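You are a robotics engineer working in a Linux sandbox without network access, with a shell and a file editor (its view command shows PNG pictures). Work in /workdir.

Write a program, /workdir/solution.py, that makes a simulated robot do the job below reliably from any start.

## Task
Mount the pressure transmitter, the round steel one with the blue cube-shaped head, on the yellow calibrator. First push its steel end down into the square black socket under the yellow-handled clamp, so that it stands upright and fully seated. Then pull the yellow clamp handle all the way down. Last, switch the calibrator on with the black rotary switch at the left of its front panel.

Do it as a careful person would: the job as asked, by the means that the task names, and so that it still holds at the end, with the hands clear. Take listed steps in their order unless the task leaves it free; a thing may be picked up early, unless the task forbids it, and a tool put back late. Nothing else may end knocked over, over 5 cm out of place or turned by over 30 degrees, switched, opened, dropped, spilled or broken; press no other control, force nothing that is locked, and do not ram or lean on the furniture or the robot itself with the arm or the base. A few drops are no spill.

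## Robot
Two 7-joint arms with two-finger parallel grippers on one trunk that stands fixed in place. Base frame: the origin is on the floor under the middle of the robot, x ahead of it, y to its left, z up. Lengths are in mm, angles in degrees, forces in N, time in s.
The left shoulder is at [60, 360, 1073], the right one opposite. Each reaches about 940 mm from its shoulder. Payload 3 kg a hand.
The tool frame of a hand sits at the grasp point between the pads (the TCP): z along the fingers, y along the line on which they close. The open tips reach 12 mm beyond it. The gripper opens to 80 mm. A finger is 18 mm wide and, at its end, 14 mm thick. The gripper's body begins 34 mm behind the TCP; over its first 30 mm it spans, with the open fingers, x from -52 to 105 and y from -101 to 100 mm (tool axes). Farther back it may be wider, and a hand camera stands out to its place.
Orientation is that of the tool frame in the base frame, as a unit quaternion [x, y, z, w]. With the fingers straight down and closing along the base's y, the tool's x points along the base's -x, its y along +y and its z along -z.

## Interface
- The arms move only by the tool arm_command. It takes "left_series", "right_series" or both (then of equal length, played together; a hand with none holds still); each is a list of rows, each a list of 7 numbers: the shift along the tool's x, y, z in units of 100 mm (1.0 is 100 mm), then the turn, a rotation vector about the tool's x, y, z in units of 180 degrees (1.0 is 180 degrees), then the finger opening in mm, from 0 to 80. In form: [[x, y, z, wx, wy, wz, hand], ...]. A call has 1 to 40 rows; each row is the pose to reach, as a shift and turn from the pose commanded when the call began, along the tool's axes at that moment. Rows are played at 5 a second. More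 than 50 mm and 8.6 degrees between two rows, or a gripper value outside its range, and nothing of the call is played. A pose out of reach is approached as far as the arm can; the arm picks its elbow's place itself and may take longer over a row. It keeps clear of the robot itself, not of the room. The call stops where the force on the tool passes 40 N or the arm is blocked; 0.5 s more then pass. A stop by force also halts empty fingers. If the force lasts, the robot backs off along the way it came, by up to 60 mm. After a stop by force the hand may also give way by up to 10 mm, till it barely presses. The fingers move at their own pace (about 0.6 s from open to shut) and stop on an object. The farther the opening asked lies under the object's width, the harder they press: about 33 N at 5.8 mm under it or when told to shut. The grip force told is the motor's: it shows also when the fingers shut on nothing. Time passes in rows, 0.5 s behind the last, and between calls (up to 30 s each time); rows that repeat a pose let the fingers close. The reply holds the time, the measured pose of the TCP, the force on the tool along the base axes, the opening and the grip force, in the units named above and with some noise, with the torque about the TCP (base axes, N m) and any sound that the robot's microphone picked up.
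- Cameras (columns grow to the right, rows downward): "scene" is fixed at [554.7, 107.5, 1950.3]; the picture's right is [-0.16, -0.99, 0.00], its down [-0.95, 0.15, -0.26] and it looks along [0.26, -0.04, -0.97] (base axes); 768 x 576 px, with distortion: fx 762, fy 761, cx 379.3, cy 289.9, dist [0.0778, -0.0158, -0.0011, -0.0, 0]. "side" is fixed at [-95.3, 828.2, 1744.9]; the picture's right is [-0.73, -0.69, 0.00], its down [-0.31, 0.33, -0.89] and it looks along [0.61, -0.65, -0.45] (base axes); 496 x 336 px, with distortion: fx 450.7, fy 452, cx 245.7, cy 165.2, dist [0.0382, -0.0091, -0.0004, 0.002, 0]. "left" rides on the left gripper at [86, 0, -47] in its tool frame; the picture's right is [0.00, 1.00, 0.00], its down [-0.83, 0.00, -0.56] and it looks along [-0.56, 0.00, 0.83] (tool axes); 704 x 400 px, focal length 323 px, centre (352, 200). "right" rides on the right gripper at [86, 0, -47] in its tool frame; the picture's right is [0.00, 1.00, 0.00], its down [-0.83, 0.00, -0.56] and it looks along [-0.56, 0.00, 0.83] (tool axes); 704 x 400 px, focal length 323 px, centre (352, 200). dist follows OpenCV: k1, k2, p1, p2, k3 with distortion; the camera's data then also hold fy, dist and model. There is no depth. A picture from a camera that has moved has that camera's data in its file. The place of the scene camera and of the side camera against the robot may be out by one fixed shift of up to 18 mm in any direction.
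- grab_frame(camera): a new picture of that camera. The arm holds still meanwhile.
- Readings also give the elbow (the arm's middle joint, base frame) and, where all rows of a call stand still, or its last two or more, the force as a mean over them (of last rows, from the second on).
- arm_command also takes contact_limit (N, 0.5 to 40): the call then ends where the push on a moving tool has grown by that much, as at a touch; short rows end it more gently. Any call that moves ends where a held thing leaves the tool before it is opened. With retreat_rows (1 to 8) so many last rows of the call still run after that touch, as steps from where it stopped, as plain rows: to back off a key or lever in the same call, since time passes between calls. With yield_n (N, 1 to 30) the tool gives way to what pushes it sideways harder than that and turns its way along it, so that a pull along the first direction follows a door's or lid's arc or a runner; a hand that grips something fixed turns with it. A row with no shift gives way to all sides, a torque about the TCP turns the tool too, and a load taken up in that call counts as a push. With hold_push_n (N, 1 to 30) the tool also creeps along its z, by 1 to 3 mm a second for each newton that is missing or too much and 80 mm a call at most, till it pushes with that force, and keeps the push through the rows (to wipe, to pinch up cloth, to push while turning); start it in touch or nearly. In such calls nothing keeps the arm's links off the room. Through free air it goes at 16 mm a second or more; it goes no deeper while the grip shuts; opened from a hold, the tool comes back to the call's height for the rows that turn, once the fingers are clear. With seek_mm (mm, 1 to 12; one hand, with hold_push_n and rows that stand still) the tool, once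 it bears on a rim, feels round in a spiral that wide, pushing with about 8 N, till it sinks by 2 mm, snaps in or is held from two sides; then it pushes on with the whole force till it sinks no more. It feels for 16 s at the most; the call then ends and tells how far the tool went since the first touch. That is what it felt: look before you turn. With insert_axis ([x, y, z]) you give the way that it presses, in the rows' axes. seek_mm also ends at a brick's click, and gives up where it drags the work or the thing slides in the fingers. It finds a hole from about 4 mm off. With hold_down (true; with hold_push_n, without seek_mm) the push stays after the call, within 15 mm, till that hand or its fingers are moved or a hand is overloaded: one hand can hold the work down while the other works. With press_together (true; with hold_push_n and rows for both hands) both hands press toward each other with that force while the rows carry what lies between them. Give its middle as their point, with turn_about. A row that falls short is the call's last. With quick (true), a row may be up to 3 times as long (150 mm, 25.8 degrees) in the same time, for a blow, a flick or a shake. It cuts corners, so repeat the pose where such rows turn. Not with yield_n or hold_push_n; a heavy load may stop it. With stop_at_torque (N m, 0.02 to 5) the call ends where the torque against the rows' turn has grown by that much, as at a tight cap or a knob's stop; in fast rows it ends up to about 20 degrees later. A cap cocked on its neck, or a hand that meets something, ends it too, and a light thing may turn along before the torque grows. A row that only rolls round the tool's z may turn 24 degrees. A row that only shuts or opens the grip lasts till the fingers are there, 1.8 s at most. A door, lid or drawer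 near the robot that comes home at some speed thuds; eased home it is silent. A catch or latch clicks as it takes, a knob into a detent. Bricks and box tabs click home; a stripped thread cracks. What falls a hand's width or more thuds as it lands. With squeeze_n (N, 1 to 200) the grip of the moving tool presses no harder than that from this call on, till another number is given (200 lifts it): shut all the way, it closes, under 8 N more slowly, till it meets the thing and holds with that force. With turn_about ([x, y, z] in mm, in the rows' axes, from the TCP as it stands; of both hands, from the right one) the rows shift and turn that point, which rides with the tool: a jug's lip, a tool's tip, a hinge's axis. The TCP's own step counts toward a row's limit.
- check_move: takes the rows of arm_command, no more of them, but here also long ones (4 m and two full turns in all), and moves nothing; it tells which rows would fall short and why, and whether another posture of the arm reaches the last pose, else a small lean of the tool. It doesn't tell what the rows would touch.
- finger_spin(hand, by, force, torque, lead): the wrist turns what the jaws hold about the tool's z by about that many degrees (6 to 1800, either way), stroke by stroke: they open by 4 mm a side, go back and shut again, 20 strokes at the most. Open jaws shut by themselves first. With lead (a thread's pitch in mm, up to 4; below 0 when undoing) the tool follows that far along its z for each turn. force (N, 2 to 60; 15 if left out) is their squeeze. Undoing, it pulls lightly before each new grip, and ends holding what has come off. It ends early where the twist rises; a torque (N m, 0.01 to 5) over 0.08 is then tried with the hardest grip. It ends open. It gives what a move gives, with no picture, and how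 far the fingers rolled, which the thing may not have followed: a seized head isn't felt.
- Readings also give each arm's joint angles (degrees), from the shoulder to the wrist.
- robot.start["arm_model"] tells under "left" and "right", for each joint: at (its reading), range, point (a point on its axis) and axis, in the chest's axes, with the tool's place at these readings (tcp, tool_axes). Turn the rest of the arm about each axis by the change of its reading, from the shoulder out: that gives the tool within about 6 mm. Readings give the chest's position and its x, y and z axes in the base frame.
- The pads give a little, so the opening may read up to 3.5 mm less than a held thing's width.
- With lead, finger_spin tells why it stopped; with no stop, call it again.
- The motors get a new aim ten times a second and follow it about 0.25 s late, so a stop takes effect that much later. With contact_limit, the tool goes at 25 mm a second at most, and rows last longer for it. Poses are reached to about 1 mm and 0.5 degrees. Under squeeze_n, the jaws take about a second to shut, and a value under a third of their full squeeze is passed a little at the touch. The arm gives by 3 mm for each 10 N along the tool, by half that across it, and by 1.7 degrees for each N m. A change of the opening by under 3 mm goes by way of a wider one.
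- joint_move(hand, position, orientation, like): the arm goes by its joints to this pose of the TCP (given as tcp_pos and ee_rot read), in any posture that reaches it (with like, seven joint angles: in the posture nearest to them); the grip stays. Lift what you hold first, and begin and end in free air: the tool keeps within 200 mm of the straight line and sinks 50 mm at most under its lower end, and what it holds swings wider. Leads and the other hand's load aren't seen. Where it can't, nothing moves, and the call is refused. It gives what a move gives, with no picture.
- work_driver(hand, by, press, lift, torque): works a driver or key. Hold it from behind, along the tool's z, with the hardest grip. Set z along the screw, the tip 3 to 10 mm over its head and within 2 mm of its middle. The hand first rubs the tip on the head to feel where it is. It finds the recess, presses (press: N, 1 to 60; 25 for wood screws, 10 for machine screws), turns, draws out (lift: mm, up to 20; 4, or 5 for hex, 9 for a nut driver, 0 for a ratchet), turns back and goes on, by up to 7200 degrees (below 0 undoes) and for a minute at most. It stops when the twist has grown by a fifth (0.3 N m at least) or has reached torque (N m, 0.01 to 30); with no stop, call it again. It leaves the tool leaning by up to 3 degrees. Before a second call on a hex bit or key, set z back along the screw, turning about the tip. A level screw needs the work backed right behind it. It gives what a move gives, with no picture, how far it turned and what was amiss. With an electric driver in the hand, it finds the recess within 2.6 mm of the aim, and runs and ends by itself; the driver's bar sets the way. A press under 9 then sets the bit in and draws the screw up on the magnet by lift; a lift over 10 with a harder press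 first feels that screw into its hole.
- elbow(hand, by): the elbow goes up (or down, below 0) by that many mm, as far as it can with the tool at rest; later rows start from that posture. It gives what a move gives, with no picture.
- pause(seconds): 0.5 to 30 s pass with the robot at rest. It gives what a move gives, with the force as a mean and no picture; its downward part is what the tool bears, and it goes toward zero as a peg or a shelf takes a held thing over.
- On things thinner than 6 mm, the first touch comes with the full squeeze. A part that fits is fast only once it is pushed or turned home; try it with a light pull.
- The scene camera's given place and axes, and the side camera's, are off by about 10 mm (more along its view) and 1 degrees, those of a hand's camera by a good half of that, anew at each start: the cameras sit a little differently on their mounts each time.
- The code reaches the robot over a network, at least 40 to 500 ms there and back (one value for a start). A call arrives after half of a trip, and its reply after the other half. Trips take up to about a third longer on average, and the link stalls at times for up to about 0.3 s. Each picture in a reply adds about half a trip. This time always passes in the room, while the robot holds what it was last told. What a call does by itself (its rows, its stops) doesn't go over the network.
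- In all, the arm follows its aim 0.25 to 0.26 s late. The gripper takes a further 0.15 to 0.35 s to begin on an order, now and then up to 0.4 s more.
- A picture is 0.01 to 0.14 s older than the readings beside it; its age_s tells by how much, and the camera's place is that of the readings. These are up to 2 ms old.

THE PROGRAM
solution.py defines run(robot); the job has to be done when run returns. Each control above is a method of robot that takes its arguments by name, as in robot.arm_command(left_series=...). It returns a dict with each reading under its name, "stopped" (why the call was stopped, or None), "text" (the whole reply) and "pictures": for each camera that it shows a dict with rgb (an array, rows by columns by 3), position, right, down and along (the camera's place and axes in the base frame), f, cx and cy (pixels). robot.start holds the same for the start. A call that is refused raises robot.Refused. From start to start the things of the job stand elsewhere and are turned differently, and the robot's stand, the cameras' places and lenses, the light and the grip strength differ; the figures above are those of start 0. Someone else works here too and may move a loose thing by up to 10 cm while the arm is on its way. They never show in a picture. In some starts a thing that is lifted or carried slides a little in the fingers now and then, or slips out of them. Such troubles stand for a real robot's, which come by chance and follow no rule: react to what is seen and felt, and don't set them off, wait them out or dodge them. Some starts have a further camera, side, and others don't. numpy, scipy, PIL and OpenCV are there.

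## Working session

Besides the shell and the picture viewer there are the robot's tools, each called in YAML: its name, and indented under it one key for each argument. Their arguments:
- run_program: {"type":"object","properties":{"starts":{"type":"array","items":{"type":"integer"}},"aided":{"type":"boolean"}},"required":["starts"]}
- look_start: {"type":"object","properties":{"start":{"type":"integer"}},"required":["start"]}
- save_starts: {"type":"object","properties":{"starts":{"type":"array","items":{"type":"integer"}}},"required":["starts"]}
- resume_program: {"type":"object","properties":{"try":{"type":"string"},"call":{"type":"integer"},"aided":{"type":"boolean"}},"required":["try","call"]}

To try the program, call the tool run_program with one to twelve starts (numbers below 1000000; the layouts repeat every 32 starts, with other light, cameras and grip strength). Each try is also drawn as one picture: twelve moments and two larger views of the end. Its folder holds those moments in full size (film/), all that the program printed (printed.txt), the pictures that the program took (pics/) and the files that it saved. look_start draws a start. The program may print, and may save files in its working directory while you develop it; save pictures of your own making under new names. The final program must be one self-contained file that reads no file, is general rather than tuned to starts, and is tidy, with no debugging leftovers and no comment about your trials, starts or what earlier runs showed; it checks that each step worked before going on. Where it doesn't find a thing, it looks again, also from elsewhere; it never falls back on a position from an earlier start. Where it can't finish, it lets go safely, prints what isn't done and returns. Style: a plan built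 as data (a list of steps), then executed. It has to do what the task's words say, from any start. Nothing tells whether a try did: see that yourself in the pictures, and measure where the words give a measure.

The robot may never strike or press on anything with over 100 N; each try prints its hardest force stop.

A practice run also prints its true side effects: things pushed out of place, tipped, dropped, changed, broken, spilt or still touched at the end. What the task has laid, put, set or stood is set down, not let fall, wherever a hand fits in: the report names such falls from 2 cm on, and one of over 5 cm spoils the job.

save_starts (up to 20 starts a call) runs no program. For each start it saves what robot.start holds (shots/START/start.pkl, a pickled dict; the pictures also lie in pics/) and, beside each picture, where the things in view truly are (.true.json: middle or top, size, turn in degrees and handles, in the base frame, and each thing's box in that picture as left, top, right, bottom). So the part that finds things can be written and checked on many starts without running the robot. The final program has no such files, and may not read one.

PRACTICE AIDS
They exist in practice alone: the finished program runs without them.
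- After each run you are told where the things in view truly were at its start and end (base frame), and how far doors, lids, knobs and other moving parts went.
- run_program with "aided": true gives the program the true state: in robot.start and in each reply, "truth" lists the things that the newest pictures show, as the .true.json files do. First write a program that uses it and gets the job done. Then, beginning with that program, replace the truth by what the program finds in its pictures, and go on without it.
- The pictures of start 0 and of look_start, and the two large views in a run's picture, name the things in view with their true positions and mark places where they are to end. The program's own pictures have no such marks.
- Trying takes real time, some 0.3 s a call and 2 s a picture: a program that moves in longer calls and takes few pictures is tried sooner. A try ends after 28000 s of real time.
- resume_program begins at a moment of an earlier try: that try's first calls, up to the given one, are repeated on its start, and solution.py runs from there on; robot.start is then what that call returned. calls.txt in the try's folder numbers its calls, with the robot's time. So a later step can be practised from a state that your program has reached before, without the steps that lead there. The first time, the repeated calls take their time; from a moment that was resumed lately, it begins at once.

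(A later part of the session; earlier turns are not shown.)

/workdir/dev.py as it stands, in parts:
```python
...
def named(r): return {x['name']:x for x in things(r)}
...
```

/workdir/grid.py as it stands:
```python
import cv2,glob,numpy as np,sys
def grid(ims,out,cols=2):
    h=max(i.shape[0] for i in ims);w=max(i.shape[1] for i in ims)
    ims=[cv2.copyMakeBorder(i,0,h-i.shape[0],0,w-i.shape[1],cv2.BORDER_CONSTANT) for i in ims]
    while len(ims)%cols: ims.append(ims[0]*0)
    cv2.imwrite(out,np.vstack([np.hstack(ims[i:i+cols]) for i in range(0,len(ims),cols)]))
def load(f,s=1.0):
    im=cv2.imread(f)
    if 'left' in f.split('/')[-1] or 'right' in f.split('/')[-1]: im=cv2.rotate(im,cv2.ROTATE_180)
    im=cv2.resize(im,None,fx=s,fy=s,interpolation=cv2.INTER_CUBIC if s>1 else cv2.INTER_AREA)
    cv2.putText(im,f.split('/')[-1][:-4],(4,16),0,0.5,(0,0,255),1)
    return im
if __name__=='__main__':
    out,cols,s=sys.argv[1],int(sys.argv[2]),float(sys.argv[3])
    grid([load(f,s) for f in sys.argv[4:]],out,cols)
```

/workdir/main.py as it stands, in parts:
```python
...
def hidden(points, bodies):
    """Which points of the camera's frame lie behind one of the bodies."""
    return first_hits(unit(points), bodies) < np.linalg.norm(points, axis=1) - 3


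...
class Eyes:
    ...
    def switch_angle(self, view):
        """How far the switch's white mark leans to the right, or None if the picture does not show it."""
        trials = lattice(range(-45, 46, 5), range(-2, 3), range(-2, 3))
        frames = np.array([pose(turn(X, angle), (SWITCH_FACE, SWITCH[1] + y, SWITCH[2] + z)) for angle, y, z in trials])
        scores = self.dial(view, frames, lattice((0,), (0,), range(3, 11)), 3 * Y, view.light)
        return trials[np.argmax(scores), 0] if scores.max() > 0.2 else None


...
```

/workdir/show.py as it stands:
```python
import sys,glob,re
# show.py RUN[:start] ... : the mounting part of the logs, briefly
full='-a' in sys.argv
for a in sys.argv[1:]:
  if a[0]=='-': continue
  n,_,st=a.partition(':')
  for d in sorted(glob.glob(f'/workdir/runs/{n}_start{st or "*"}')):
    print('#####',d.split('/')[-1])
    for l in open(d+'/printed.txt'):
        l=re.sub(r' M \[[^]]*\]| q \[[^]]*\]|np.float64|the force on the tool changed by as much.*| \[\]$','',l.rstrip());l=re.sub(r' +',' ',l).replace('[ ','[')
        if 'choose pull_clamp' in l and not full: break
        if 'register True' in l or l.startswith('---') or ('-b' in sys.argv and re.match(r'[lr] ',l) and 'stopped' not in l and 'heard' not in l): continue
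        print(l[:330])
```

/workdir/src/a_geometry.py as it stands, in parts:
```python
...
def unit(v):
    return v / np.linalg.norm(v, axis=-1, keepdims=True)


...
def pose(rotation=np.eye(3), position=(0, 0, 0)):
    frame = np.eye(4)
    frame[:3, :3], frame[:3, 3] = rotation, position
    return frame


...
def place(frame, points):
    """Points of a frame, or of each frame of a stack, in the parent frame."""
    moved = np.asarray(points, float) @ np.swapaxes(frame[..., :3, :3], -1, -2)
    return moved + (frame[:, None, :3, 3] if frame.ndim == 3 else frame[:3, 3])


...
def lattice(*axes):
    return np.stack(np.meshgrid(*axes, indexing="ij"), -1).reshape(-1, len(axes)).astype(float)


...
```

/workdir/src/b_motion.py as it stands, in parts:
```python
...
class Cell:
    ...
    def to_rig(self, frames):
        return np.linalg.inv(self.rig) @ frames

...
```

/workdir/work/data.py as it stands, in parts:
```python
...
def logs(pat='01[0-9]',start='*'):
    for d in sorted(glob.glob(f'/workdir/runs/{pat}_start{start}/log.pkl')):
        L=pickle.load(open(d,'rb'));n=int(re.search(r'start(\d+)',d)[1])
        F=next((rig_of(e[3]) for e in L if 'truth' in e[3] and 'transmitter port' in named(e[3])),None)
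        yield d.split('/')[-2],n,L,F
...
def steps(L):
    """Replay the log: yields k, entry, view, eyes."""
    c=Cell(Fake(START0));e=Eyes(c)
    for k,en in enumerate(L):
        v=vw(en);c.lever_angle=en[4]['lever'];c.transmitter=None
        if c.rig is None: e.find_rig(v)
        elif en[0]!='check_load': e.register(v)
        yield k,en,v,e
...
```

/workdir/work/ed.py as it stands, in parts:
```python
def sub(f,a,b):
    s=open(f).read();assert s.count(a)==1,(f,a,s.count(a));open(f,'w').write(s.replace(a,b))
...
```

run_program:
  starts: [970305,33602,884355,491428,816839,264328]
  aided: true

```text
start 970305: the program ran to its end; ended at 160 s after 89 calls; force stops 0; side effects: none; picture: runs/023_start970305/film.png
truly, at the start (base frame, mm): pressure transmitter middle [699.0, 48.0, 898.0], turned -105.0 degrees; transmitter port top [898.0, 92.0, 862.0], turned -45.0 degrees; transmitter clamp middle [948.0, 141.0, 1100.0], turned to 85.0 degrees (shut 0.0, open 85.0); loop calibrator power switch middle [936.0, 236.0, 895.0], turned to -0.0 degrees (shut 0.0, open 70.0); register clamp middle [714.0, 389.0, 1050.0], turned to 85.0 degrees (shut 0.0, open 85.0); register clamp head middle [688.0, 363.0, 1020.0], slid to -0.0 (shut 0.0, open 9.0)
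truly, at the end (base frame, mm): pressure transmitter middle [899.0, 93.0, 910.0], turned -61.0 degrees; transmitter port top [898.0, 92.0, 862.0], turned -45.0 degrees; transmitter clamp middle [879.0, 73.0, 1011.0], turned to 0.0 degrees (shut 0.0, open 85.0); loop calibrator power switch middle [936.0, 236.0, 895.0], turned to 70.0 degrees (shut 0.0, open 70.0); coil test contact head middle [548.0, 562.0, 1062.0], slid to -0.0 (shut 0.0, open 9.0); coil test contact middle [572.0, 586.0, 1082.0], turned to 85.0 degrees (shut 0.0, open 85.0)
truly, parts that move: transmitter clamp turns from 0 (shut) to 85 (open) degrees: 85 at the start, -0 to 85 on the way, 0 at the end; loop calibrator power switch turns from 0 (shut) to 70 (open) degrees: -0 at the start, -0 to 70 on the way, 70 at the end; register clamp turns from 0 (shut) to 85 (open) degrees: 85 at the start, 85 to 85 on the way, 85 at the end; register clamp head slides from 0 (shut) to 9 (open) mm: -0 at the start, -0 to -0 on the way, -0 at the end; transmitter clamp head slides from 0 (shut) to 9 (open) mm: -0 at the start, -0 to 4 on the way, 4 at the end; register drive spindle slides from -1 (shut) to 17 (open) mm: 0 at the start, 0 to 0 on the way, 0 at the end; loop pressure dial turns from 0 (shut) to 180 (open) degrees: -0 at the start, -0 to -0 on the way, -0 at the end; register run button slides from 0 (shut) to 4 (open) mm: -0 at the start, -0 to -0 on the way, -0 at the end
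s seated and clamped, and the calibrator is on.
                                                                                                                                                                                                                                                                                                                                                                                                                                                                                                                                                                                                                                                                                                                                                                                                                                                                                                                                                                                                                                                                                                                                                                                                                                                                                                                                                                                                                                                                                                                                                                                                                                                                                                                                                                                                                                                                                                                                                                                                                                                                                                                                                                                                                                                                                                                                                                                                                                                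                                                                                                  .

start 33602: the program ran to its end; ended at 163 s after 100 calls; force stops 0; side effects: none; picture: runs/023_start33602/film.png
truly, at the start (base frame, mm): pressure transmitter middle [674.0, 177.0, 898.0], turned -147.0 degrees; transmitter port top [757.0, 233.0, 862.0], turned -45.0 degrees; transmitter clamp middle [806.0, 283.0, 1100.0], turned to 85.0 degrees (shut 0.0, open 85.0); loop calibrator power switch middle [795.0, 377.0, 895.0], turned to -0.0 degrees (shut 0.0, open 70.0); register clamp middle [573.0, 530.0, 1050.0], turned to 85.0 degrees (shut 0.0, open 85.0); register clamp head middle [547.0, 504.0, 1020.0], slid to -0.0 (shut 0.0, open 9.0)
truly, at the end (base frame, mm): pressure transmitter middle [758.0, 235.0, 910.0], turned -135.0 degrees; transmitter port top [757.0, 233.0, 862.0], turned -45.0 degrees; transmitter clamp middle [738.0, 214.0, 1011.0], turned to 0.0 degrees (shut 0.0, open 85.0); loop calibrator power switch middle [795.0, 377.0, 895.0], turned to 70.0 degrees (shut 0.0, open 70.0); register clamp middle [573.0, 530.0, 1050.0], turned to 85.0 degrees (shut 0.0, open 85.0); register clamp head middle [547.0, 504.0, 1020.0], slid to -0.0 (shut 0.0, open 9.0); coil test contact head middle [406.0, 703.0, 1062.0], slid to -0.0 (shut 0.0, open 9.0); coil test contact middle [430.0, 727.0, 1082.0], turned to 85.0 degrees (shut 0.0, open 85.0)
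truly, parts that move: transmitter clamp turns from 0 (shut) to 85 (open) degrees: 85 at the start, -0 to 85 on the way, 0 at the end; loop calibrator power switch turns from 0 (shut) to 70 (open) degrees: -0 at the start, -0 to 70 on the way, 70 at the end; register clamp turns from 0 (shut) to 85 (open) degrees: 85 at the start, 85 to 85 on the way, 85 at the end; register clamp head slides from 0 (shut) to 9 (open) mm: -0 at the start, -0 to -0 on the way, -0 at the end; transmitter clamp head slides from 0 (shut) to 9 (open) mm: -0 at the start, -0 to 4 on the way, 4 at the end; loop pressure dial turns from 0 (shut) to 180 (open) degrees: -0 at the start, -0 to -0 on the way, -0 at the end; register drive spindle slides from -1 (shut) to 17 (open) mm: 0 at the start, 0 to 0 on the way, 0 at the end; register run button slides from 0 (shut) to 4 (open) mm: -0 at the start, -0 to -0 on the way, -0 at the end
s seated and clamped, and the calibrator is on.
                                                                                                                                                                                                                                                                                                                                                                                                                                                                                                                                                                                                                                                                                                                                                                                                                                                                                                                                                                                                                                                                                                                                                                                                                                                                                                                                                                                                                                                                                  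                                                                                                                                                                                                                                                                                                                                                                                                                                                                                                                                                                                                                                                                                                                                                                                                                                                                                                                                                                                                                                                                .

start 884355: the program ran to its end; ended at 290 s after 167 calls; force stops 0; side effects: none; picture: runs/023_start884355/film.png
truly, at the start (base frame, mm): pressure transmitter middle [595.0, 109.0, 898.0], turned -133.0 degrees; transmitter port top [792.0, 198.0, 862.0], turned -45.0 degrees; transmitter clamp middle [841.0, 247.0, 1100.0], turned to 85.0 degrees (shut 0.0, open 85.0); loop calibrator power switch middle [830.0, 342.0, 895.0], turned to -0.0 degrees (shut 0.0, open 70.0); register clamp middle [608.0, 495.0, 1050.0], turned to 85.0 degrees (shut 0.0, open 85.0); register clamp head middle [582.0, 469.0, 1020.0], slid to -0.0 (shut 0.0, open 9.0); coil test contact head middle [441.0, 668.0, 1062.0], slid to -0.0 (shut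 0.0, open 9.0); coil test contact middle [466.0, 692.0, 1082.0], turned to 85.0 degrees (shut 0.0, open 85.0)
truly, at the end (base frame, mm): pressure transmitter middle [794.0, 199.0, 910.0], turned -75.0 degrees; transmitter port top [792.0, 198.0, 862.0], turned -45.0 degrees; transmitter clamp middle [773.0, 179.0, 1011.0], turned to 0.0 degrees (shut 0.0, open 85.0); loop calibrator power switch middle [830.0, 342.0, 895.0], turned to 70.0 degrees (shut 0.0, open 70.0); coil test contact head middle [441.0, 668.0, 1062.0], slid to -0.0 (shut 0.0, open 9.0); coil test contact middle [466.0, 692.0, 1082.0], turned to 85.0 degrees (shut 0.0, open 85.0); register clamp middle [608.0, 495.0, 1050.0], turned to 85.0 degrees (shut 0.0, open 85.0); register clamp head middle [582.0, 469.0, 1020.0], slid to -0.0 (shut 0.0, open 9.0)
truly, parts that move: transmitter clamp turns from 0 (shut) to 85 (open) degrees: 85 at the start, -0 to 85 on the way, 0 at the end; loop calibrator power switch turns from 0 (shut) to 70 (open) degrees: -0 at the start, -0 to 70 on the way, 70 at the end; register clamp turns from 0 (shut) to 85 (open) degrees: 85 at the start, 85 to 85 on the way, 85 at the end; register clamp head slides from 0 (shut) to 9 (open) mm: -0 at the start, -0 to -0 on the way, -0 at the end; coil test contact head slides from 0 (shut) to 9 (open) mm: -0 at the start, -0 to -0 on the way, -0 at the end; coil test contact turns from 0 (shut) to 85 (open) degrees: 85 at the start, 85 to 85 on the way, 85 at the end; transmitter clamp head slides from 0 (shut) to 9 (open) mm: -0 at the start, -0 to 4 on the way, 4 at the end; loop pressure dial turns from 0 (shut) to 180 (open) degrees: -0 at the start, -0 to -0 on the way, -0 at the end
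s seated and clamped, and the calibrator is on.
                                                                                                                                                                                                                                                                                                                                                                                                                                                                                                                                                                                                                                                                                                                                                                                                                                                                                                                                                                                                                                                                                                                                                                                                                                                                                                                                                                                                                                                                                                                                                                                                                                                                                                                                                                                                                                                                                                                                                                                                                                                                                                                                                                                                                                                                                                                                                                                                                                                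                                                                                                  .

start 491428: the program ran to its end; ended at 246 s after 129 calls; force stops 0; side effects: none; picture: runs/023_start491428/film.png
truly, at the start (base frame, mm): pressure transmitter middle [469.0, 233.0, 898.0], turned 135.0 degrees; transmitter port top [757.0, 233.0, 862.0], turned -45.0 degrees; transmitter clamp middle [806.0, 283.0, 1100.0], turned to 85.0 degrees (shut 0.0, open 85.0); loop calibrator power switch middle [795.0, 377.0, 895.0], turned to -0.0 degrees (shut 0.0, open 70.0); register clamp middle [573.0, 530.0, 1050.0], turned to 85.0 degrees (shut 0.0, open 85.0); register clamp head middle [547.0, 504.0, 1020.0], slid to -0.0 (shut 0.0, open 9.0); coil test contact head middle [406.0, 703.0, 1062.0], slid to -0.0 (shut 0.0, open 9.0); coil test contact middle [430.0, 727.0, 1082.0], turned to 85.0 degrees (shut 0.0, open 85.0); transmitter clamp head middle [782.0, 259.0, 1070.0], slid to -0.0 (shut 0.0, open 9.0)
truly, at the end (base frame, mm): pressure transmitter middle [755.0, 232.0, 910.0], turned 135.0 degrees; transmitter port top [757.0, 233.0, 862.0], turned -45.0 degrees; transmitter clamp middle [738.0, 214.0, 1011.0], turned to 0.0 degrees (shut 0.0, open 85.0); loop calibrator power switch middle [795.0, 377.0, 895.0], turned to 70.0 degrees (shut 0.0, open 70.0); register clamp middle [573.0, 530.0, 1050.0], turned to 85.0 degrees (shut 0.0, open 85.0); register clamp head middle [547.0, 504.0, 1020.0], slid to -0.0 (shut 0.0, open 9.0); coil test contact head middle [406.0, 703.0, 1062.0], slid to -0.0 (shut 0.0, open 9.0); coil test contact middle [430.0, 727.0, 1082.0], turned to 85.0 degrees (shut 0.0, open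 85.0)
truly, parts that move: transmitter clamp turns from 0 (shut) to 85 (open) degrees: 85 at the start, -0 to 85 on the way, 0 at the end; loop calibrator power switch turns from 0 (shut) to 70 (open) degrees: -0 at the start, -0 to 70 on the way, 70 at the end; register clamp turns from 0 (shut) to 85 (open) degrees: 85 at the start, 85 to 85 on the way, 85 at the end; register clamp head slides from 0 (shut) to 9 (open) mm: -0 at the start, -0 to -0 on the way, -0 at the end; coil test contact head slides from 0 (shut) to 9 (open) mm: -0 at the start, -0 to -0 on the way, -0 at the end; coil test contact turns from 0 (shut) to 85 (open) degrees: 85 at the start, 85 to 85 on the way, 85 at the end; transmitter clamp head slides from 0 (shut) to 9 (open) mm: -0 at the start, -0 to 4.1 on the way, 4.1 at the end; loop pressure dial turns from 0 (shut) to 180 (open) degrees: -0 at the start, -0 to -0 on the way, -0 at the end
s seated and clamped, and the calibrator is on.
                                                                                                                                                                                                                                                                                                                                                                                                                                                                                                                                                                                                                                                                                                                                                                                                                                                                                                                                                                                                                                                                                                                                                                                                                                                                                                                                                                                                                                                                  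                                                                                                                                                                                                                                                                                                                                                                                                                                                                                                                                                                                                                                                                                                                                                                                                                                                                                                                                                                                                                                                                                .

start 816839: the program ran to its end; ended at 142 s after 92 calls; force stops 0; side effects: none; picture: runs/023_start816839/film.png
truly, at the start (base frame, mm): pressure transmitter middle [838.0, 146.0, 898.0], turned -117.0 degrees; transmitter port top [792.0, 198.0, 862.0], turned -45.0 degrees; transmitter clamp middle [841.0, 247.0, 1100.0], turned to 85.0 degrees (shut 0.0, open 85.0); loop calibrator power switch middle [830.0, 342.0, 895.0], turned to -0.0 degrees (shut 0.0, open 70.0); register clamp middle [608.0, 495.0, 1050.0], turned to 85.0 degrees (shut 0.0, open 85.0); register clamp head middle [582.0, 469.0, 1020.0], slid to -0.0 (shut 0.0, open 9.0); coil test contact head middle [442.0, 668.0, 1062.0], slid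 to -0.0 (shut 0.0, open 9.0); coil test contact middle [466.0, 692.0, 1082.0], turned to 85.0 degrees (shut 0.0, open 85.0)
truly, at the end (base frame, mm): pressure transmitter middle [792.0, 199.0, 910.0], turned -135.0 degrees; transmitter port top [792.0, 198.0, 862.0], turned -45.0 degrees; transmitter clamp middle [773.0, 179.0, 1011.0], turned to 0.0 degrees (shut 0.0, open 85.0); loop calibrator power switch middle [830.0, 342.0, 895.0], turned to 70.0 degrees (shut 0.0, open 70.0); register clamp middle [608.0, 495.0, 1050.0], turned to 85.0 degrees (shut 0.0, open 85.0); register clamp head middle [582.0, 469.0, 1020.0], slid to -0.0 (shut 0.0, open 9.0)
truly, parts that move: transmitter clamp turns from 0 (shut) to 85 (open) degrees: 85 at the start, -0 to 85 on the way, 0 at the end; loop calibrator power switch turns from 0 (shut) to 70 (open) degrees: -0 at the start, -0 to 70 on the way, 70 at the end; register clamp turns from 0 (shut) to 85 (open) degrees: 85 at the start, 85 to 85 on the way, 85 at the end; register clamp head slides from 0 (shut) to 9 (open) mm: -0 at the start, -0 to -0 on the way, -0 at the end; coil test contact head slides from 0 (shut) to 9 (open) mm: -0 at the start, -0 to -0 on the way, -0 at the end; coil test contact turns from 0 (shut) to 85 (open) degrees: 85 at the start, 85 to 85 on the way, 85 at the end; transmitter clamp head slides from 0 (shut) to 9 (open) mm: -0 at the start, -0 to 4 on the way, 4 at the end; register drive spindle slides from -1 (shut) to 17 (open) mm: 0 at the start, 0 to 0 on the way, 0 at the end
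s seated and clamped, and the calibrator is on.
                                                                                                                                                                                                                                                                                                                                                                                                                                                                                                                                                                                                                                                                                                                                                                                                                                                                                                                                                                                                                                                                                                                                                                                                                                                                                                                                                                                                                                                                                                                                                                                                                                                                                                                                                                                                                                                                                                                                                                                                                                                                                                                                                                                                                                                                                                                                                                                                                                                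                                                                                                  .

start 264328: the program ran to its end; ended at 206 s after 109 calls; force stops 0; side effects: none; picture: runs/023_start264328/film.png
truly, at the start (base frame, mm): pressure transmitter middle [652.0, -84.0, 898.0], turned -93.0 degrees; transmitter port top [700.0, -170.0, 862.0], turned -90.0 degrees; transmitter clamp middle [770.0, -170.0, 1100.0], turned to 85.0 degrees (shut 0.0, open 85.0); loop calibrator power switch middle [829.0, -95.0, 895.0], turned to -0.0 degrees (shut 0.0, open 70.0); transmitter clamp head middle [736.0, -170.0, 1070.0], slid to -0.0 (shut 0.0, open 9.0)
truly, at the end (base frame, mm): pressure transmitter middle [697.0, -170.0, 910.0], turned -85.0 degrees; transmitter port top [700.0, -170.0, 862.0], turned -90.0 degrees; transmitter clamp middle [673.0, -170.0, 1011.0], turned to 0.0 degrees (shut 0.0, open 85.0); loop calibrator power switch middle [829.0, -95.0, 895.0], turned to 70.0 degrees (shut 0.0, open 70.0); transmitter clamp head middle [700.0, -170.0, 979.0], slid to 4.4 (shut 0.0, open 9.0); data logger middle [560.0, -238.0, 890.0], turned -95.0 degrees; data logger middle [580.0, -378.0, 890.0], turned -75.0 degrees; loop pressure dial middle [827.0, -238.0, 900.0], turned to -0.0 degrees (shut 0.0, open 180.0); meter register middle [557.0, 70.0, 873.0], turned -98.0 degrees; logger read button middle [774.0, -530.0, 890.0], slid to -0.0 (shut 0.0, open 4.0)
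truly, parts that move: transmitter clamp turns from 0 (shut) to 85 (open) degrees: 85 at the start, -0 to 85 on the way, 0 at the end; loop calibrator power switch turns from 0 (shut) to 70 (open) degrees: -0 at the start, -0 to 70 on the way, 70 at the end; transmitter clamp head slides from 0 (shut) to 9 (open) mm: -0 at the start, -0 to 4.4 on the way, 4.4 at the end; loop pressure dial turns from 0 (shut) to 180 (open) degrees: -0 at the start, -0 to -0 on the way, -0 at the end; logger read button slides from 0 (shut) to 4 (open) mm: -0 at the start, -0 to -0 on the way, -0 at the end; register clamp head slides from 0 (shut) to 9 (open) mm: -0 at the start, -0 to -0 on the way, -0 at the end; register clamp turns from 0 (shut) to 85 (open) degrees: 85 at the start, 85 to 85 on the way, 85 at the end; register run button slides from 0 (shut) to 4 (open) mm: -0 at the start, -0 to -0 on the way, -0 at the end
 see that everything holds; take the hands away
                                                                                                                                                                                                                                                                                                                                                                                                                                                                                                                                                                                                                                                                                                                                                                                                                                                                                                                                                                                                                                                                                                                                                                                                                                                                                                                                                                                                                                                                                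                                                                                                                                                                                                                                                                                                                                                                                                                                                                                                                                                                                                                                                                                                                                                                                                                                                                                                                                                                                                                                                                  .
```

```bash
cd /workdir && python show.py 023:264328 -a | cut -c1-260 | tail -70; python show.py 023:884355 023:491428 -b | cut -c1-220
```

```text
 [7] clutter [[-161, 194, -121, 298, 60], [-161, 346, -105, 498, 60], [-137, -238, -105, -190, 80], [111, -430, 199, -406, 70], [-161, 194, -137, 266, 80], [-153, 346, -129, 418, 80], [-137, -238, -105, -190, 100], [111, -430, 199, -406, 90]]
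 choose plan_transfer ('right', (36.1), 17.0, 2.3)
r send2<grip t 47.7 p [-108.5 90.3 127.1] F [0.2 0.2 -0.8] w 59.9 0.1
 [8] follow [-46.4 85.8 1.1] tilt 0.0 yaw 177 | true centre [-48.3 85.5 49.8] tilt 0 yaw 177 ERR [1.9 0.4 -0.7]
r send2<pick_up t 51.5 p [-74.3 87.4 104.9] F [-0.2 -0. -0.3] w 59.9 0.0
 [9] follow [-47.3 85.9 1.3] tilt 0.1 yaw 177 | true centre [-48.3 85.6 49.5] tilt 0 yaw 177 ERR [1.1 0.2 -0.2]
r send2<pick_up t 54.8 p [-47.1 85.6 85.8] F [0.7 -0.3 -0.1] w 59.9 0.1
r send2<grip t 56.9 p [-47.2 85.8 85.7] F [0.9 0.1 0.9] w 29.9 35.4
r send2<deliver t 59.8 p [-47.2 86.7 132.8] F [0. 0.3 -2.1] w 29.9 35.9
 [10] held [-48.1 86.9 48.7] tilt 0.3 yaw 177 | true centre [-48.4 86.7 96.4] tilt 0 yaw 177 ERR [0.6 0.2 0.4]
r send2<deliver t 65.5 p [0.5 0.8 131.4] F [0.7 -0.2 -2.2] w 29.9 36.5
 [11] held [-0.3 1. 47.2] tilt 0.2 yaw 179 | true centre [-0.4 0.4 95.3] tilt 0 yaw 180 ERR [0.3 0.5 -0.1]
r send2<deliver t 67.7 p [1. 1. 131.1] F [-0.3 0.4 -2.1] w 29.9 35.9
 [12] held [0.1 0.7 47.2] tilt 0.3 yaw 180 | true centre [-0.4 0.5 95.4] tilt 0 yaw -180 ERR [0.7 0.1 -0.1]
r send2<lower t 70.7 p [0.6 0.3 117. ] F [-0.2 -0.2 -2.3] w 29.9 35.0 ["stopped in row 7 (right hand): 
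r send2<lower t 89.6 p [-3.1 -0.7 97.3] F [2.1 -0.5 4.5] w 29.9 36.2 ['the right tool went since the first touch: [-4.1, -1.1, 0.0]']
r send2<lower t 91.2 p [-3.3 -0.6 97.3] F [0.5 1. 0.7] w 29.9 36.0 ["stopped in row 4 (right hand): 
 [13] held [-4. -0.3 13.7] tilt 0.3 yaw -176 | true centre [-4.3 -0.4 61.2] tilt 0 yaw -175 ERR [0.1 -0.1 0.4]
r send2<grip t 94.1 p [-3.7 -0.5 97.4] F [-0.5 0.6 0.8] w 59.7 0.1
r send2<release t 96.3 p [-66. -7. 140.2] F [1.2 0.3 -0.2] w 59.7 0.1
 [14] follow [-3. -0.5 13. ] tilt 0.0 yaw -175 | true centre [-4.5 -0.5 61.2] tilt 0 yaw -175 ERR [1.5 -0. -0.2]
 choose pull_clamp ('right', (40.0), 31.5, 1.2)
r send2<grip t 110.6 p [30.8 78.2 332. ] F [-0.5 0.4 -0.1] w 64.1 0.0
r send2<pull_clamp t 116.1 p [74. -0. 329.3] F [-1.1 0. -0.1] w 64.1 0.1
r send2<grip t 118.2 p [73.9 0.2 329.3] F [1. 0.4 -0.2] w 28.2 0.2
r send2<pull_clamp t 125.0 p [-102.2 0.7 192.6] F [0.5 -0.5 3.5] w 28.5 1.0
r send2<pull_clamp t 131.5 p [-104.9 -1.5 169.1] F [0.9 -0.9 2.5] w 28.1 1.1 ['heard: click', "stopped in row 28 (right hand): 
r send2<grip t 133.5 p [-105.3 0.1 168.3] F [-0.1 0.4 -0.2] w 64.3 0.1
r send2<pull_clamp t 136.0 p [-125.5 77.6 213.3] F [0.2 -0.6 0.4] w 64.3 0.1
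 [16] lever_angle 85.0 true 0.0
 choose switch_on ('right', (27.7), 8.0, 1.0)
r send2<grip t 140.8 p [61.9 161.1 119.9] F [-0.3 0.1 -0.5] w 80.1 0.1
r send2<switch_on t 143.5 p [83.5 147.6 67. ] F [0.3 -0.1 0.1] w 80.1 0.0
r send2<settle t 145.7 p [83.5 146.5 67.9] F [0.4 -0.3 -0.1] w 80.1 0.0
r send2<settle t 147.2 p [85. 147.2 66.6] F [-0.7 0.2 -0.1] w 80.1 0.0
r send2<settle t 148.6 p [83.8 146.1 66.7] F [0. -0.6 -0.5] w 80.1 0.1
r send2<switch_on t 150.9 p [94.9 138.6 39. ] F [-0.2 -0.4 -0.4] w 80.1 0.1
r send2<settle t 152.4 p [94.8 139.8 40.5] F [0.7 0. -0.3] w 80.1 0.0
r send2<switch_on t 153.6 p [94.8 139.7 40.4] F [-0.6 -0.3 -0.3] w 80.1 0.1
r send2<switch_on t 154.9 p [94.8 137.7 40.2] F [-0.2 -0.1 -0.2] w 80.1 0.1
r send2<switch_on t 156.2 p [95.5 136.4 40.8] F [-0.2 -0.3 0.9] w 80.1 0.1
r send2<switch_on t 157.4 p [94.8 135.9 41. ] F [-0.5 0.5 -0.8] w 80.0 0.0
r send2<switch_on t 158.7 p [94.7 135.6 41. ] F [-0.3 2.2 0.4] w 79.6 0.1
r send2<switch_on t 160.0 p [94.8 134.8 41.4] F [0.5 3.7 -1. ] w 79.5 0.1
r send2<switch_on t 161.2 p [94.8 134.8 41.5] F [0.5 4.1 -0.9] w 79.5 0.0
r send2<switch_on t 162.5 p [94.6 133.5 42.7] F [-1.1 5.4 1. ] w 79.4 0.0
r send2<switch_on t 163.8 p [94.7 133.3 42.9] F [-1.3 4.2 0.4] w 79.4 0.0
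r send2<switch_on t 165.0 p [94.6 132.8 43.2] F [0.4 5.5 -0.3] w 79.2 0.0
r send2<switch_on t 166.3 p [94.8 132.5 43.2] F [-2.2 6.9 0.8] w 79.1 0.1
r send2<switch_on t 167.6 p [94.9 131.8 43.7] F [-1.1 7.9 -1. ] w 79.1 0.0
r send2<switch_on t 168.8 p [94.2 130. 45. ] F [-0.2 7.2 1.2] w 79.3 0.1
r send2<switch_on t 170.1 p [94.2 129.9 45.1] F [-1.1 7.3 1.2] w 79.4 0.0
r send2<switch_on t 171.4 p [94.7 129. 45. ] F [-2.9 6.8 3.9] w 79.3 0.0
r send2<switch_on t 172.7 p [94.4 127.8 45.5] F [-2.9 6.4 3.8] w 79.3 0.1
r send2<switch_on t 173.9 p [94.5 125.3 45.7] F [-3.3 5.3 3.8] w 79.4 0.0 ['heard: click']
r send2<switch_on t 176.4 p [74.7 126.8 46.2] F [0.5 -0.3 -0.7] w 80.0 0.0
r send2<switch_on t 179.3 p [62.5 160.8 122.1] F [-0.6 0.1 0.7] w 80.0 0.1
 [19] switch_angle 30.0 true 70.0
 [21] follow [-1.4 -0.6 12.1] tilt 0.0 yaw -174 | true centre [-3.6 -0.5 61.4] tilt 1 yaw -175 ERR [2.2 -0. -1.3]
 [22] lever_angle None true 0.0
 [23] lever_angle None true 0.0
 [24] lever_angle 85.0 true 0.0
 [25] switch_angle -40.0 true 70.0
 [27] follow [-1.2 -0.6 12.1] tilt 0.0 yaw -173 | true centre [-3.5 -0.4 61.7] tilt 1 yaw -175 ERR [2.3 -0.2 -1.7]
 [28] lever_angle None true 0.0
 [29] lever_angle None true 0.0
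 [30] lever_angle 85.0 true 0.0
 [31] switch_angle -35.0 true 70.0
Not done: see that everything holds; take the hands away
 .
##### 023_start884355
find_rig scene True
 [5] search [-202.5 76.5 0.3] tilt 0.0 yaw 91 | true centre [-202.9 77.2 48.4] tilt 0 yaw 92 ERR [0.3 -0.7 -0. ]
 [7] search [-202.6 76.3 0.5] tilt 0.1 yaw 92 | true centre [-202.8 77.3 48.3] tilt 0 yaw 92 ERR [0.1 -1. 0.2]
 [7] clutter [[-169, 186, -121, 290, 60], [-161, 346, -105, 426, 60], [-137, -334, -105, -278, 80], [111, -430, 199, -406, 100], [-161, 202, -145, 234, 80], [-161, 346, -137, 418, 80], [-153, 258, -137, 274, 74], [-137, 
 choose plan_transfer ('left', (30.7), 16.2, 4.6)
 [8] follow [-202.9 74.4 0.6] tilt 0.0 yaw 93 | true centre [-202.7 77.2 47.7] tilt 0 yaw 92 ERR [-0.2 -2.8 0.9]
 [9] follow [-202.8 75.3 0.8] tilt 0.0 yaw 93 | true centre [-202.8 77.2 47.8] tilt 0 yaw 92 ERR [-0. -1.9 1. ]
 [10] held [-202.7 77.5 47.1] tilt 0.5 yaw 92 | true centre [-202.8 77.2 93.7] tilt 0 yaw 92 ERR [0. -0.1 1.4]
l send2<deliver t 59.1 p [-173. 65.5 132.2] F [-0.5 0.1 -0.7] w 0.0 18.2 ['stopped in row 2 (left hand): the held thing left the tool; the commanded pose is now the measured one']
seat the transmitter in the socket: the transmitter has slipped out of the fingers
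 [14] search [-191.9 63.2 -0.3] tilt 0.0 yaw 101 | true centre [-192.3 63.7 47.7] tilt 0 yaw 101 ERR [0.4 -0.4 0. ]
 [16] search [-192. 63.5 0. ] tilt 0.1 yaw 100 | true centre [-192.2 63.8 47.8] tilt 0 yaw 101 ERR [0.2 -0.3 0.2]
 [16] clutter [[-169, 186, -113, 290, 60], [-161, 346, -97, 426, 60], [-137, -334, -105, -278, 80], [143, -430, 199, -406, 100], [-161, 194, -145, 242, 80], [-161, 346, -137, 418, 80], [-153, 250, -137, 274, 80], [-137, 
 choose plan_transfer ('left', (32.2), 16.2, 4.5)
 [17] follow [-192.3 62. 0.7] tilt 0.0 yaw 100 | true centre [-192.2 63.9 47.7] tilt 0 yaw 101 ERR [-0.1 -1.9 0.9]
 [18] follow [-192.3 62.8 0.9] tilt 0.0 yaw 101 | true centre [-192.3 63.9 47.7] tilt 0 yaw 101 ERR [-0. -1.2 1.2]
l send2<deliver t 119.7 p [-192. 64. 130.5] F [0.6 -0.1 -0.9] w 0.0 18.3 ['stopped in row 3 (left hand): the held thing left the tool; the commanded pose is now the measured one']
seat the transmitter in the socket: the transmitter has slipped out of the fingers
 [22] search [-188.9 57.9 0.2] tilt 0.0 yaw 97 | true centre [-188.6 58.7 48.1] tilt 0 yaw 99 ERR [-0.2 -0.8 0.2]
 [24] search [-189.2 58.2 0.4] tilt 0.1 yaw 98 | true centre [-188.8 58.8 47.9] tilt 0 yaw 99 ERR [-0.4 -0.6 0.5]
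 [24] clutter [[-161, 194, -113, 290, 60], [-161, 346, -97, 434, 60], [-137, -326, -105, -278, 85], [135, -430, 199, -406, 100], [-161, 194, -145, 242, 80], [-161, 346, -137, 418, 80], [-153, 250, -137, 274, 80], [-137, 
 choose plan_transfer ('left', (31.7), 16.2, 4.5)
 [25] follow [-189.3 56.4 0.7] tilt 0.0 yaw 98 | true centre [-188.7 58.9 47.6] tilt 0 yaw 99 ERR [-0.7 -2.5 1.1]
 [26] follow [-189.5 57.1 0.9] tilt 0.0 yaw 98 | true centre [-188.7 58.9 47.7] tilt 0 yaw 99 ERR [-0.8 -1.8 1.1]
 [27] held [-189.3 59.3 46.9] tilt 0.3 yaw 98 | true centre [-189.4 59.6 92.8] tilt 0 yaw 98 ERR [0.3 -0.5 2.2]
 [28] held [-1.4 0.6 47. ] tilt 1.2 yaw 150 | true centre [-0.4 0.7 92.6] tilt 0 yaw 150 ERR [-0.1 -0.3 2.4]
 [29] held [1.2 -0.8 46. ] tilt 0.5 yaw 150 | true centre [0.4 0. 91.5] tilt 1 yaw 150 ERR [0.4 -0.7 2.4]
 [30] held [1. -0.5 46.6] tilt 0.5 yaw 150 | true centre [0.5 0. 92.5] tilt 1 yaw 150 ERR [0.1 -0.4 2. ]
l send2<lower t 199.4 p [1.8 -0.8 96.8] F [1.7 -1. -1.1] w 29.8 23.4 ["stopped in row 7 (left hand): 
 [31] held [2.8 -0.7 14.1] tilt 1.5 yaw 148 | true centre [1.6 0.5 59.4] tilt 1 yaw 150 ERR [-0.1 -1. 2.6]
 [32] follow [3.5 -1.2 13. ] tilt 0.0 yaw 150 | true centre [2.2 -0.3 59.4] tilt 0 yaw 150 ERR [1.3 -0.9 1.6]
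##### 023_start491428
find_rig scene True
 [5] search [-203.8 204. 0.6] tilt 0.0 yaw -0 | true centre [-203.2 202.9 49.4] tilt 0 yaw -0 ERR [-0.6 1.2 -0.8]
 [7] search [-204.3 203.6 1.4] tilt 0.0 yaw -0 | true centre [-203.3 203. 49.2] tilt 0 yaw -0 ERR [-1. 0.6 0.1]
 [7] clutter [[-169, 186, -113, 282, 60], [-161, 346, -113, 450, 60], [-137, -334, -105, -278, 80], [111, -430, 127, -406, 72], [135, -430, 199, -406, 70], [-169, 202, -137, 274, 88], [-161, 346, -137, 426, 80], [-137, -
 choose plan_transfer ('right', (29.8), 14.3, 4.2)
 [10] follow [-202.8 202.6 0.9] tilt 0.1 yaw 0 | true centre [-204.2 203.2 49.6] tilt 0 yaw -0 ERR [1.4 -0.6 -0.7]
 [11] follow [-203.4 202.8 0.8] tilt 0.0 yaw 1 | true centre [-204.3 203.4 49.6] tilt 0 yaw -0 ERR [1. -0.6 -0.8]
 [12] held [-204.6 203. 108.9] tilt 0.4 yaw -0 | true centre [-205.2 204.3 156.6] tilt 0 yaw -0 ERR [1. -1.2 0.3]
 [13] held [-76.8 -1. 107.9] tilt 0.3 yaw 0 | true centre [-77.4 -0. 155.5] tilt 0 yaw -0 ERR [0.8 -1. 0.4]
 [14] held [-77.3 -0.8 50.1] tilt 0.1 yaw 0 | true centre [-77.5 -0.1 97.6] tilt 0 yaw -0 ERR [0.2 -0.6 0.5]
 [15] held [-2.2 0.6 51.8] tilt 0.4 yaw 1 | true centre [-2.5 1.4 99.5] tilt 0 yaw -0 ERR [0.4 -0.5 0.3]
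 [16] held [-1.8 1.4 50.3] tilt 0.2 yaw -0 | true centre [-2.5 1.4 98.5] tilt 0 yaw -1 ERR [0.5 -0.2 -0.2]
 [17] held [-1.7 1.2 49.7] tilt 0.1 yaw -0 | true centre [-2.5 1.5 97.4] tilt 0 yaw -1 ERR [0.7 -0.3 0.3]
 [18] held [-1.6 1.3 49.2] tilt 0.1 yaw -0 | true centre [-2.5 1.5 97.3] tilt 0 yaw -1 ERR [0.8 -0.3 -0.2]
 [19] held [-1.8 0.3 48.8] tilt 0.2 yaw -0 | true centre [-3.1 0.6 96.2] tilt 0 yaw -1 ERR [1.2 -0.5 0.6]
 [20] held [-1.3 0.6 48.8] tilt 0.2 yaw 0 | true centre [-2.5 1.3 96.3] tilt 0 yaw -0 ERR [1.1 -0.8 0.5]
r send2<lower t 122.1 p [-3.1 0.1 96.1] F [-0.4 0. -1.2] w 29.8 26.3 ["stopped in row 10 (right hand): 
 [21] held [-2.4 0.6 13.7] tilt 0.6 yaw -1 | true centre [-3.9 1.5 61.1] tilt 0 yaw -0 ERR [1.1 -1.2 0.6]
 [22] follow [-1.6 0.7 12.7] tilt 0.1 yaw -1 | true centre [-3.8 1.5 61.2] tilt 0 yaw -0 ERR [2.2 -0.8 -0.5]
```

```bash
cd /workdir && cat work/pic.py work/data.py; cat work/s2.py | head -60; OMP_NUM_THREADS=1 python work/pic.py 2 023:264328:19,21,24,25
```

```text
from data import *
# pic.py RUN:START:k,k,k ...
ims=[]
for a in sys.argv[2:]:
    run,st,ks=a.split(':');name,n,L,F=next(logs(run,st))
    for k in map(int,ks.split(',')):
        e=L[k];im=e[3]['pictures'][e[1]]['rgb'][...,::-1].copy()
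        im=cv2.rotate(im,cv2.ROTATE_180) if e[1] in('left','right') else cv2.resize(im,None,fx=400/im.shape[0],fy=400/im.shape[0],interpolation=cv2.INTER_AREA)
        cv2.putText(im,f'{n}:{k} {e[0]}',(2,14),0,.5,(0,0,255),1);ims.append(im)
grid(ims,'/workdir/work/a.png',int(sys.argv[1]))
import sys;sys.path.insert(0,'/workdir')
import glob,pickle,re,cv2
from dev import *
from grid import grid
def logs(pat='01[0-9]',start='*'):
    for d in sorted(glob.glob(f'/workdir/runs/{pat}_start{start}/log.pkl')):
        L=pickle.load(open(d,'rb'));n=int(re.search(r'start(\d+)',d)[1])
        F=next((rig_of(e[3]) for e in L if 'truth' in e[3] and 'transmitter port' in named(e[3])),None)
        yield d.split('/')[-2],n,L,F
class Fake:
    def __init__(s,start): s.start=start
START0=pickle.load(open('/workdir/shots/0/start.pkl','rb'));CELL0=Cell(Fake(START0))
def bulks(r):
    CELL0.reading=r;return [a.present_bulk() for a in CELL0.arms]
def vw(e):
    tag,side,prev,r=e[:4];w=prev.get(side+'_gripper_width');v=View(side,r['pictures'][side],None if w is None else float(w),arms=[] if w is not None else bulks(prev));v.rgb=r['pictures'][side]['rgb'];v.tag=tag;return v
def draw(v,items,s=2,flip=True):
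    im=cv2.resize(v.rgb[...,::-1],None,fx=s,fy=s,interpolation=cv2.INTER_CUBIC)
    off=np.arange(-4,4.1,.5)
    for m in items:
        if not len(m.pixels): continue
        miss,tr=nearest_edges(v.edges(m,off),off)
        for p,n,mi,t,b in zip(m.pixels,m.normals,miss,tr,m.blur):
            c=(0,0,255) if t<.3 else (0,255,0) if abs(mi)<1.5*b else (255,0,255)
            q=((p+.5)*s-.5)*16;cv2.circle(im,tuple(q.astype(int)),22,c,-1,cv2.LINE_AA,4)
            if t>=.3: cv2.line(im,tuple(q.astype(int)),tuple((q+n*mi*s*16).astype(int)),c,1,cv2.LINE_AA,4)
    return cv2.rotate(im,cv2.ROTATE_180) if flip and v.fingers else im
def steps(L):
    """Replay the log: yields k, entry, view, eyes."""
    c=Cell(Fake(START0));e=Eyes(c)
    for k,en in enumerate(L):
        v=vw(en);c.lever_angle=en[4]['lever'];c.transmitter=None
        if c.rig is None: e.find_rig(v)
        elif en[0]!='check_load': e.register(v)
        yield k,en,v,e
def true_of(e,en):
    t=named(en[3]).get('pressure transmitter')
    return t and (place(np.linalg.inv(e.cell.rig),t['centre']),t['tilt'],(t['yaw']-90-heading_of(e.cell.rig)+180)%360-180)
from data import *
import time
at_rest=Eyes.at_rest;M=[]
def ar(e,*a):
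    o=at_rest(e,*a);M.append(round(o[1],2));return o
Eyes.at_rest=ar
for name,n,L,F in logs(sys.argv[1],sys.argv[2] if len(sys.argv)>2 else '*'):
    views=[];done=0;last=None
    for k,en,v,e in steps(L):
        views.append(v)
        if k>=3 and [x[0] for x in L[k-2:k+1]]==['overviews','look_at','look_at'] and true_of(e,en):
            c,tl,yaw=true_of(e,en)
            done=done+1 if last is not None and np.linalg.norm(c-last)<3 else 0;last=c
            if done>=2: break
            t0=time.time();V=views[-3:];e.cell.logger=None;e.cell.logger=lg=e.find_logger(V);t1=time.time();M.clear();f=e.search(V)
            TL=[place(np.linalg.inv(e.cell.rig),t['centre']) for x in L[k-2:k+1] for t in things(x[3]) if t['name']=='data logger']
            o=f'{n}:{k} logger '+('NONE' if lg is None else f'{min([np.linalg.norm((t-lg[:3,3])[:2]) for t in TL]+[99]):.1f}')+f' true {c} tilt {tl} | '
            if f is None: o+='NONE'
            else: o+=f'err {place(f,48*Z)-c} tilt {tilt(f):.0f} '+(f'dyaw {(heading_of(f)-yaw+180)%360-180:.0f}' if tl<5 else f'roll {np.degrees(np.arctan2(f[2,1],-f[2,0])):.0f}')
            print(o,[float(m) for m in M],f'{t1-t0:.1f}+{time.time()-t1:.1f}s',flush=True)
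```

View /workdir/work/a.png

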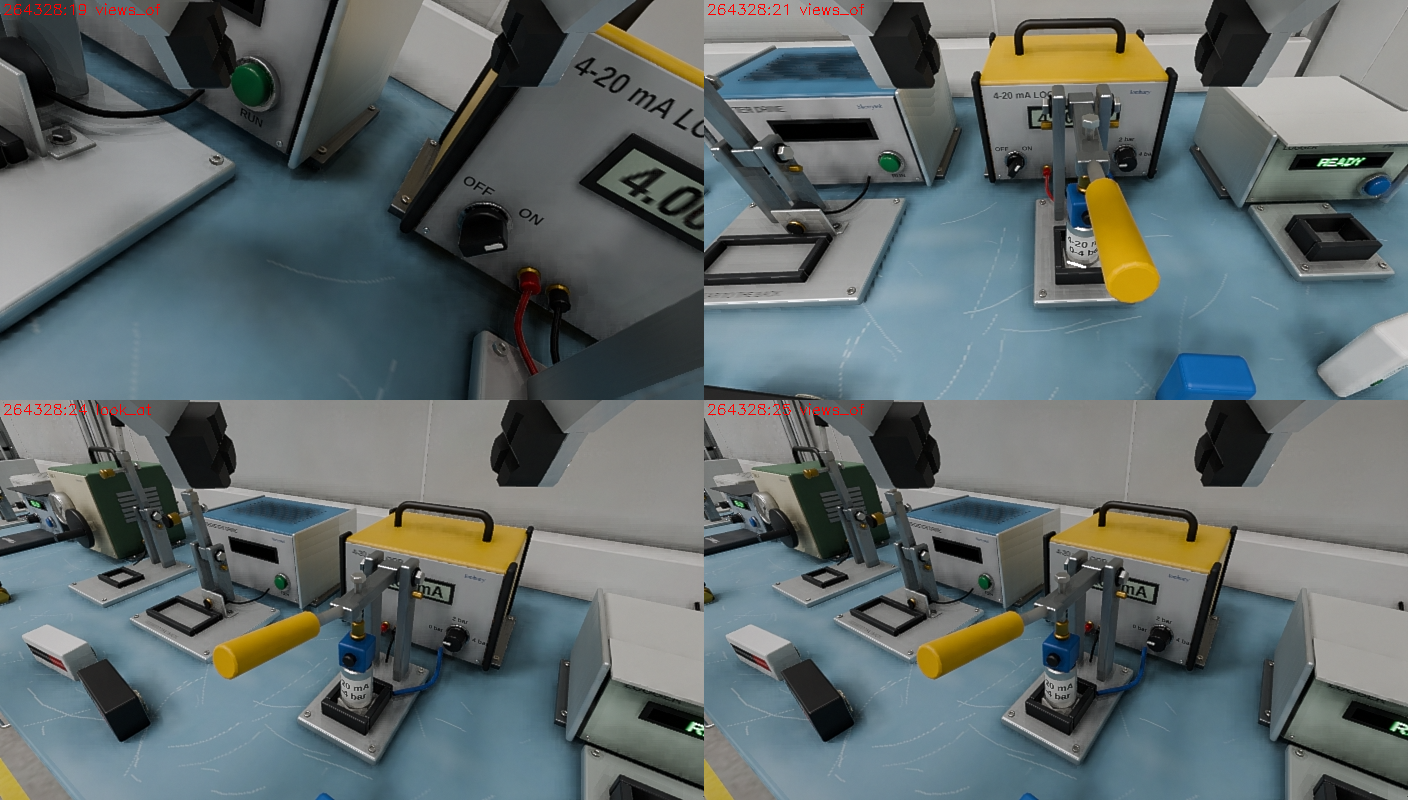

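```bash
cd /workdir && cat work/ed.py; PYTHONPATH=work python - <<'EOF'
from ed import *
sub(D,'''        """How far the switch's white mark leans to the right, or None if the picture does not show it."""
''','''        """How far the switch's white mark leans to the right, or None if the picture does not show it."""
        bodies = self.bodies(view)
        face = lattice((SWITCH_FACE,), SWITCH[1] + np.arange(-16, 17, 8), SWITCH[2] + np.arange(-8, 17, 8))
        if hidden(place(bodies[0].frame, face), bodies).any():
            return None
''')
EOF
python -c "import build"; cat > work/g1.py <<'EOF'
from data import *
# switch and lever gauges on all logged hand views after the transmitter is seated
for name,n,L,F in logs(sys.argv[1]):
    out=[]
    for k,en,v,e in steps(L):
        if not v.fingers or e.cell.rig is None or 'truth' not in en[3]: continue
        ch=en[4].get('chain',[])
        T=named(en[3]);t=T.get('loop calibrator power switch',{}).get('now');tl=T.get('transmitter clamp',{}).get('now')
        if en[4]['lever']>50: e.cell.transmitter=pose(position=SEAT*Z)
        a=e.switch_angle(v)
        cam=e.cell.to_rig(v.given)[:3,3]-SWITCH
        used='is_on' in ch
        if a is not None:
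            bad=(t is None) or ((a>SWITCHED_ON)!=(t>35))
            if bad or used: out.append(f"{k}{'*' if used else ''}:{a:.0f}/{t}"+(f' BAD d{np.linalg.norm(cam):.0f} ang{np.degrees(np.arccos(-unit(cam)[0])):.0f}' if bad else ''))
        elif used: out.append(f'{k}*:None/{t}')
    print(name,' '.join(out),flush=True)
EOF
(OMP_NUM_THREADS=1 python work/g1.py '02[0-3]' > work/g1a.txt &  OMP_NUM_THREADS=1 python work/g1.py '01[7-9]' > work/g1b.txt; wait); cat work/g1a.txt work/g1b.txt
```

```text
def sub(f,a,b):
    s=open(f).read();assert s.count(a)==1,(f,a,s.count(a));open(f,'w').write(s.replace(a,b))
def between(f,a,b,new):
    s=open(f).read();assert s.count(a)==1,(f,a,s.count(a));i=s.index(a);j=s.index(b,i);open(f,'w').write(s[:i]+new+s[j:])
A,B,C,D,E=[f'/workdir/src/{n}.py' for n in('a_geometry','b_motion','c_sight','d_eyes','e_job')]
020_start155 27*:30/70.0 33*:None/70.0 34*:30/70.0
020_start156 31*:None/70.0 32*:30/70.0 36*:25/70.0
020_start168 27*:35/70.0 33*:None/70.0 34*:25/70.0
020_start172 22*:30/70.0 26*:45/70.0
020_start179 32*:30/70.0 36*:30/70.0
021_start271060 14:30/-0.0 BAD d247 ang26 21*:30/70.0 25*:35/70.0
021_start379164 18*:35/70.0 22*:25/70.0
021_start558982 
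021_start656364 18*:35/70.0 22*:40/70.0
021_start686880 19*:35/70.0 23*:40/70.0
021_start727173 25*:45/70.0 29*:30/70.0
021_start779017 21*:35/70.0 25*:25/70.0
021_start781016 20*:30/70.0 24*:30/70.0
021_start837019 20*:40/70.0 26*:None/70.0 27*:35/70.0
021_start885597 21*:35/70.0 25*:30/70.0
021_start970305 
021_start991449 28*:45/70.0 32*:30/70.0
023_start264328 19*:30/70.0 25*:None/70.0 31*:None/70.0
023_start33602 19*:40/70.0 23*:35/70.0
023_start491428 29*:35/70.0 33*:40/70.0
023_start816839 19*:35/70.0 23*:25/70.0
023_start884355 37*:40/70.0 41*:35/70.0
023_start970305 19*:40/70.0 23*:35/70.0
017_start104 
017_start107 
017_start111 
017_start113 
017_start115 
017_start116 
017_start118 
017_start120 
018_start104 
018_start113 
018_start116 
018_start118 
018_start121 
018_start122 
019_start142 28*:40/70.0 32*:25/70.0
019_start143 21*:35/70.0 25*:25/70.0
019_start144 20*:45/70.0 24*:40/70.0
019_start145 19*:35/70.0 23*:30/70.0
019_start146 19*:35/70.0 23*:25/70.0
019_start147 19*:35/70.0 23*:40/70.0
019_start148 22*:35/70.0 26*:40/70.0
019_start149 19*:35/69.9 23*:25/69.9
019_start150 22*:30/70.0 26*:25/70.0
019_start151 19*:35/70.0 23*:35/70.0
019_start152 19*:35/70.0 23*:30/70.0
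019_start153 30*:35/70.0 34*:30/70.0
```

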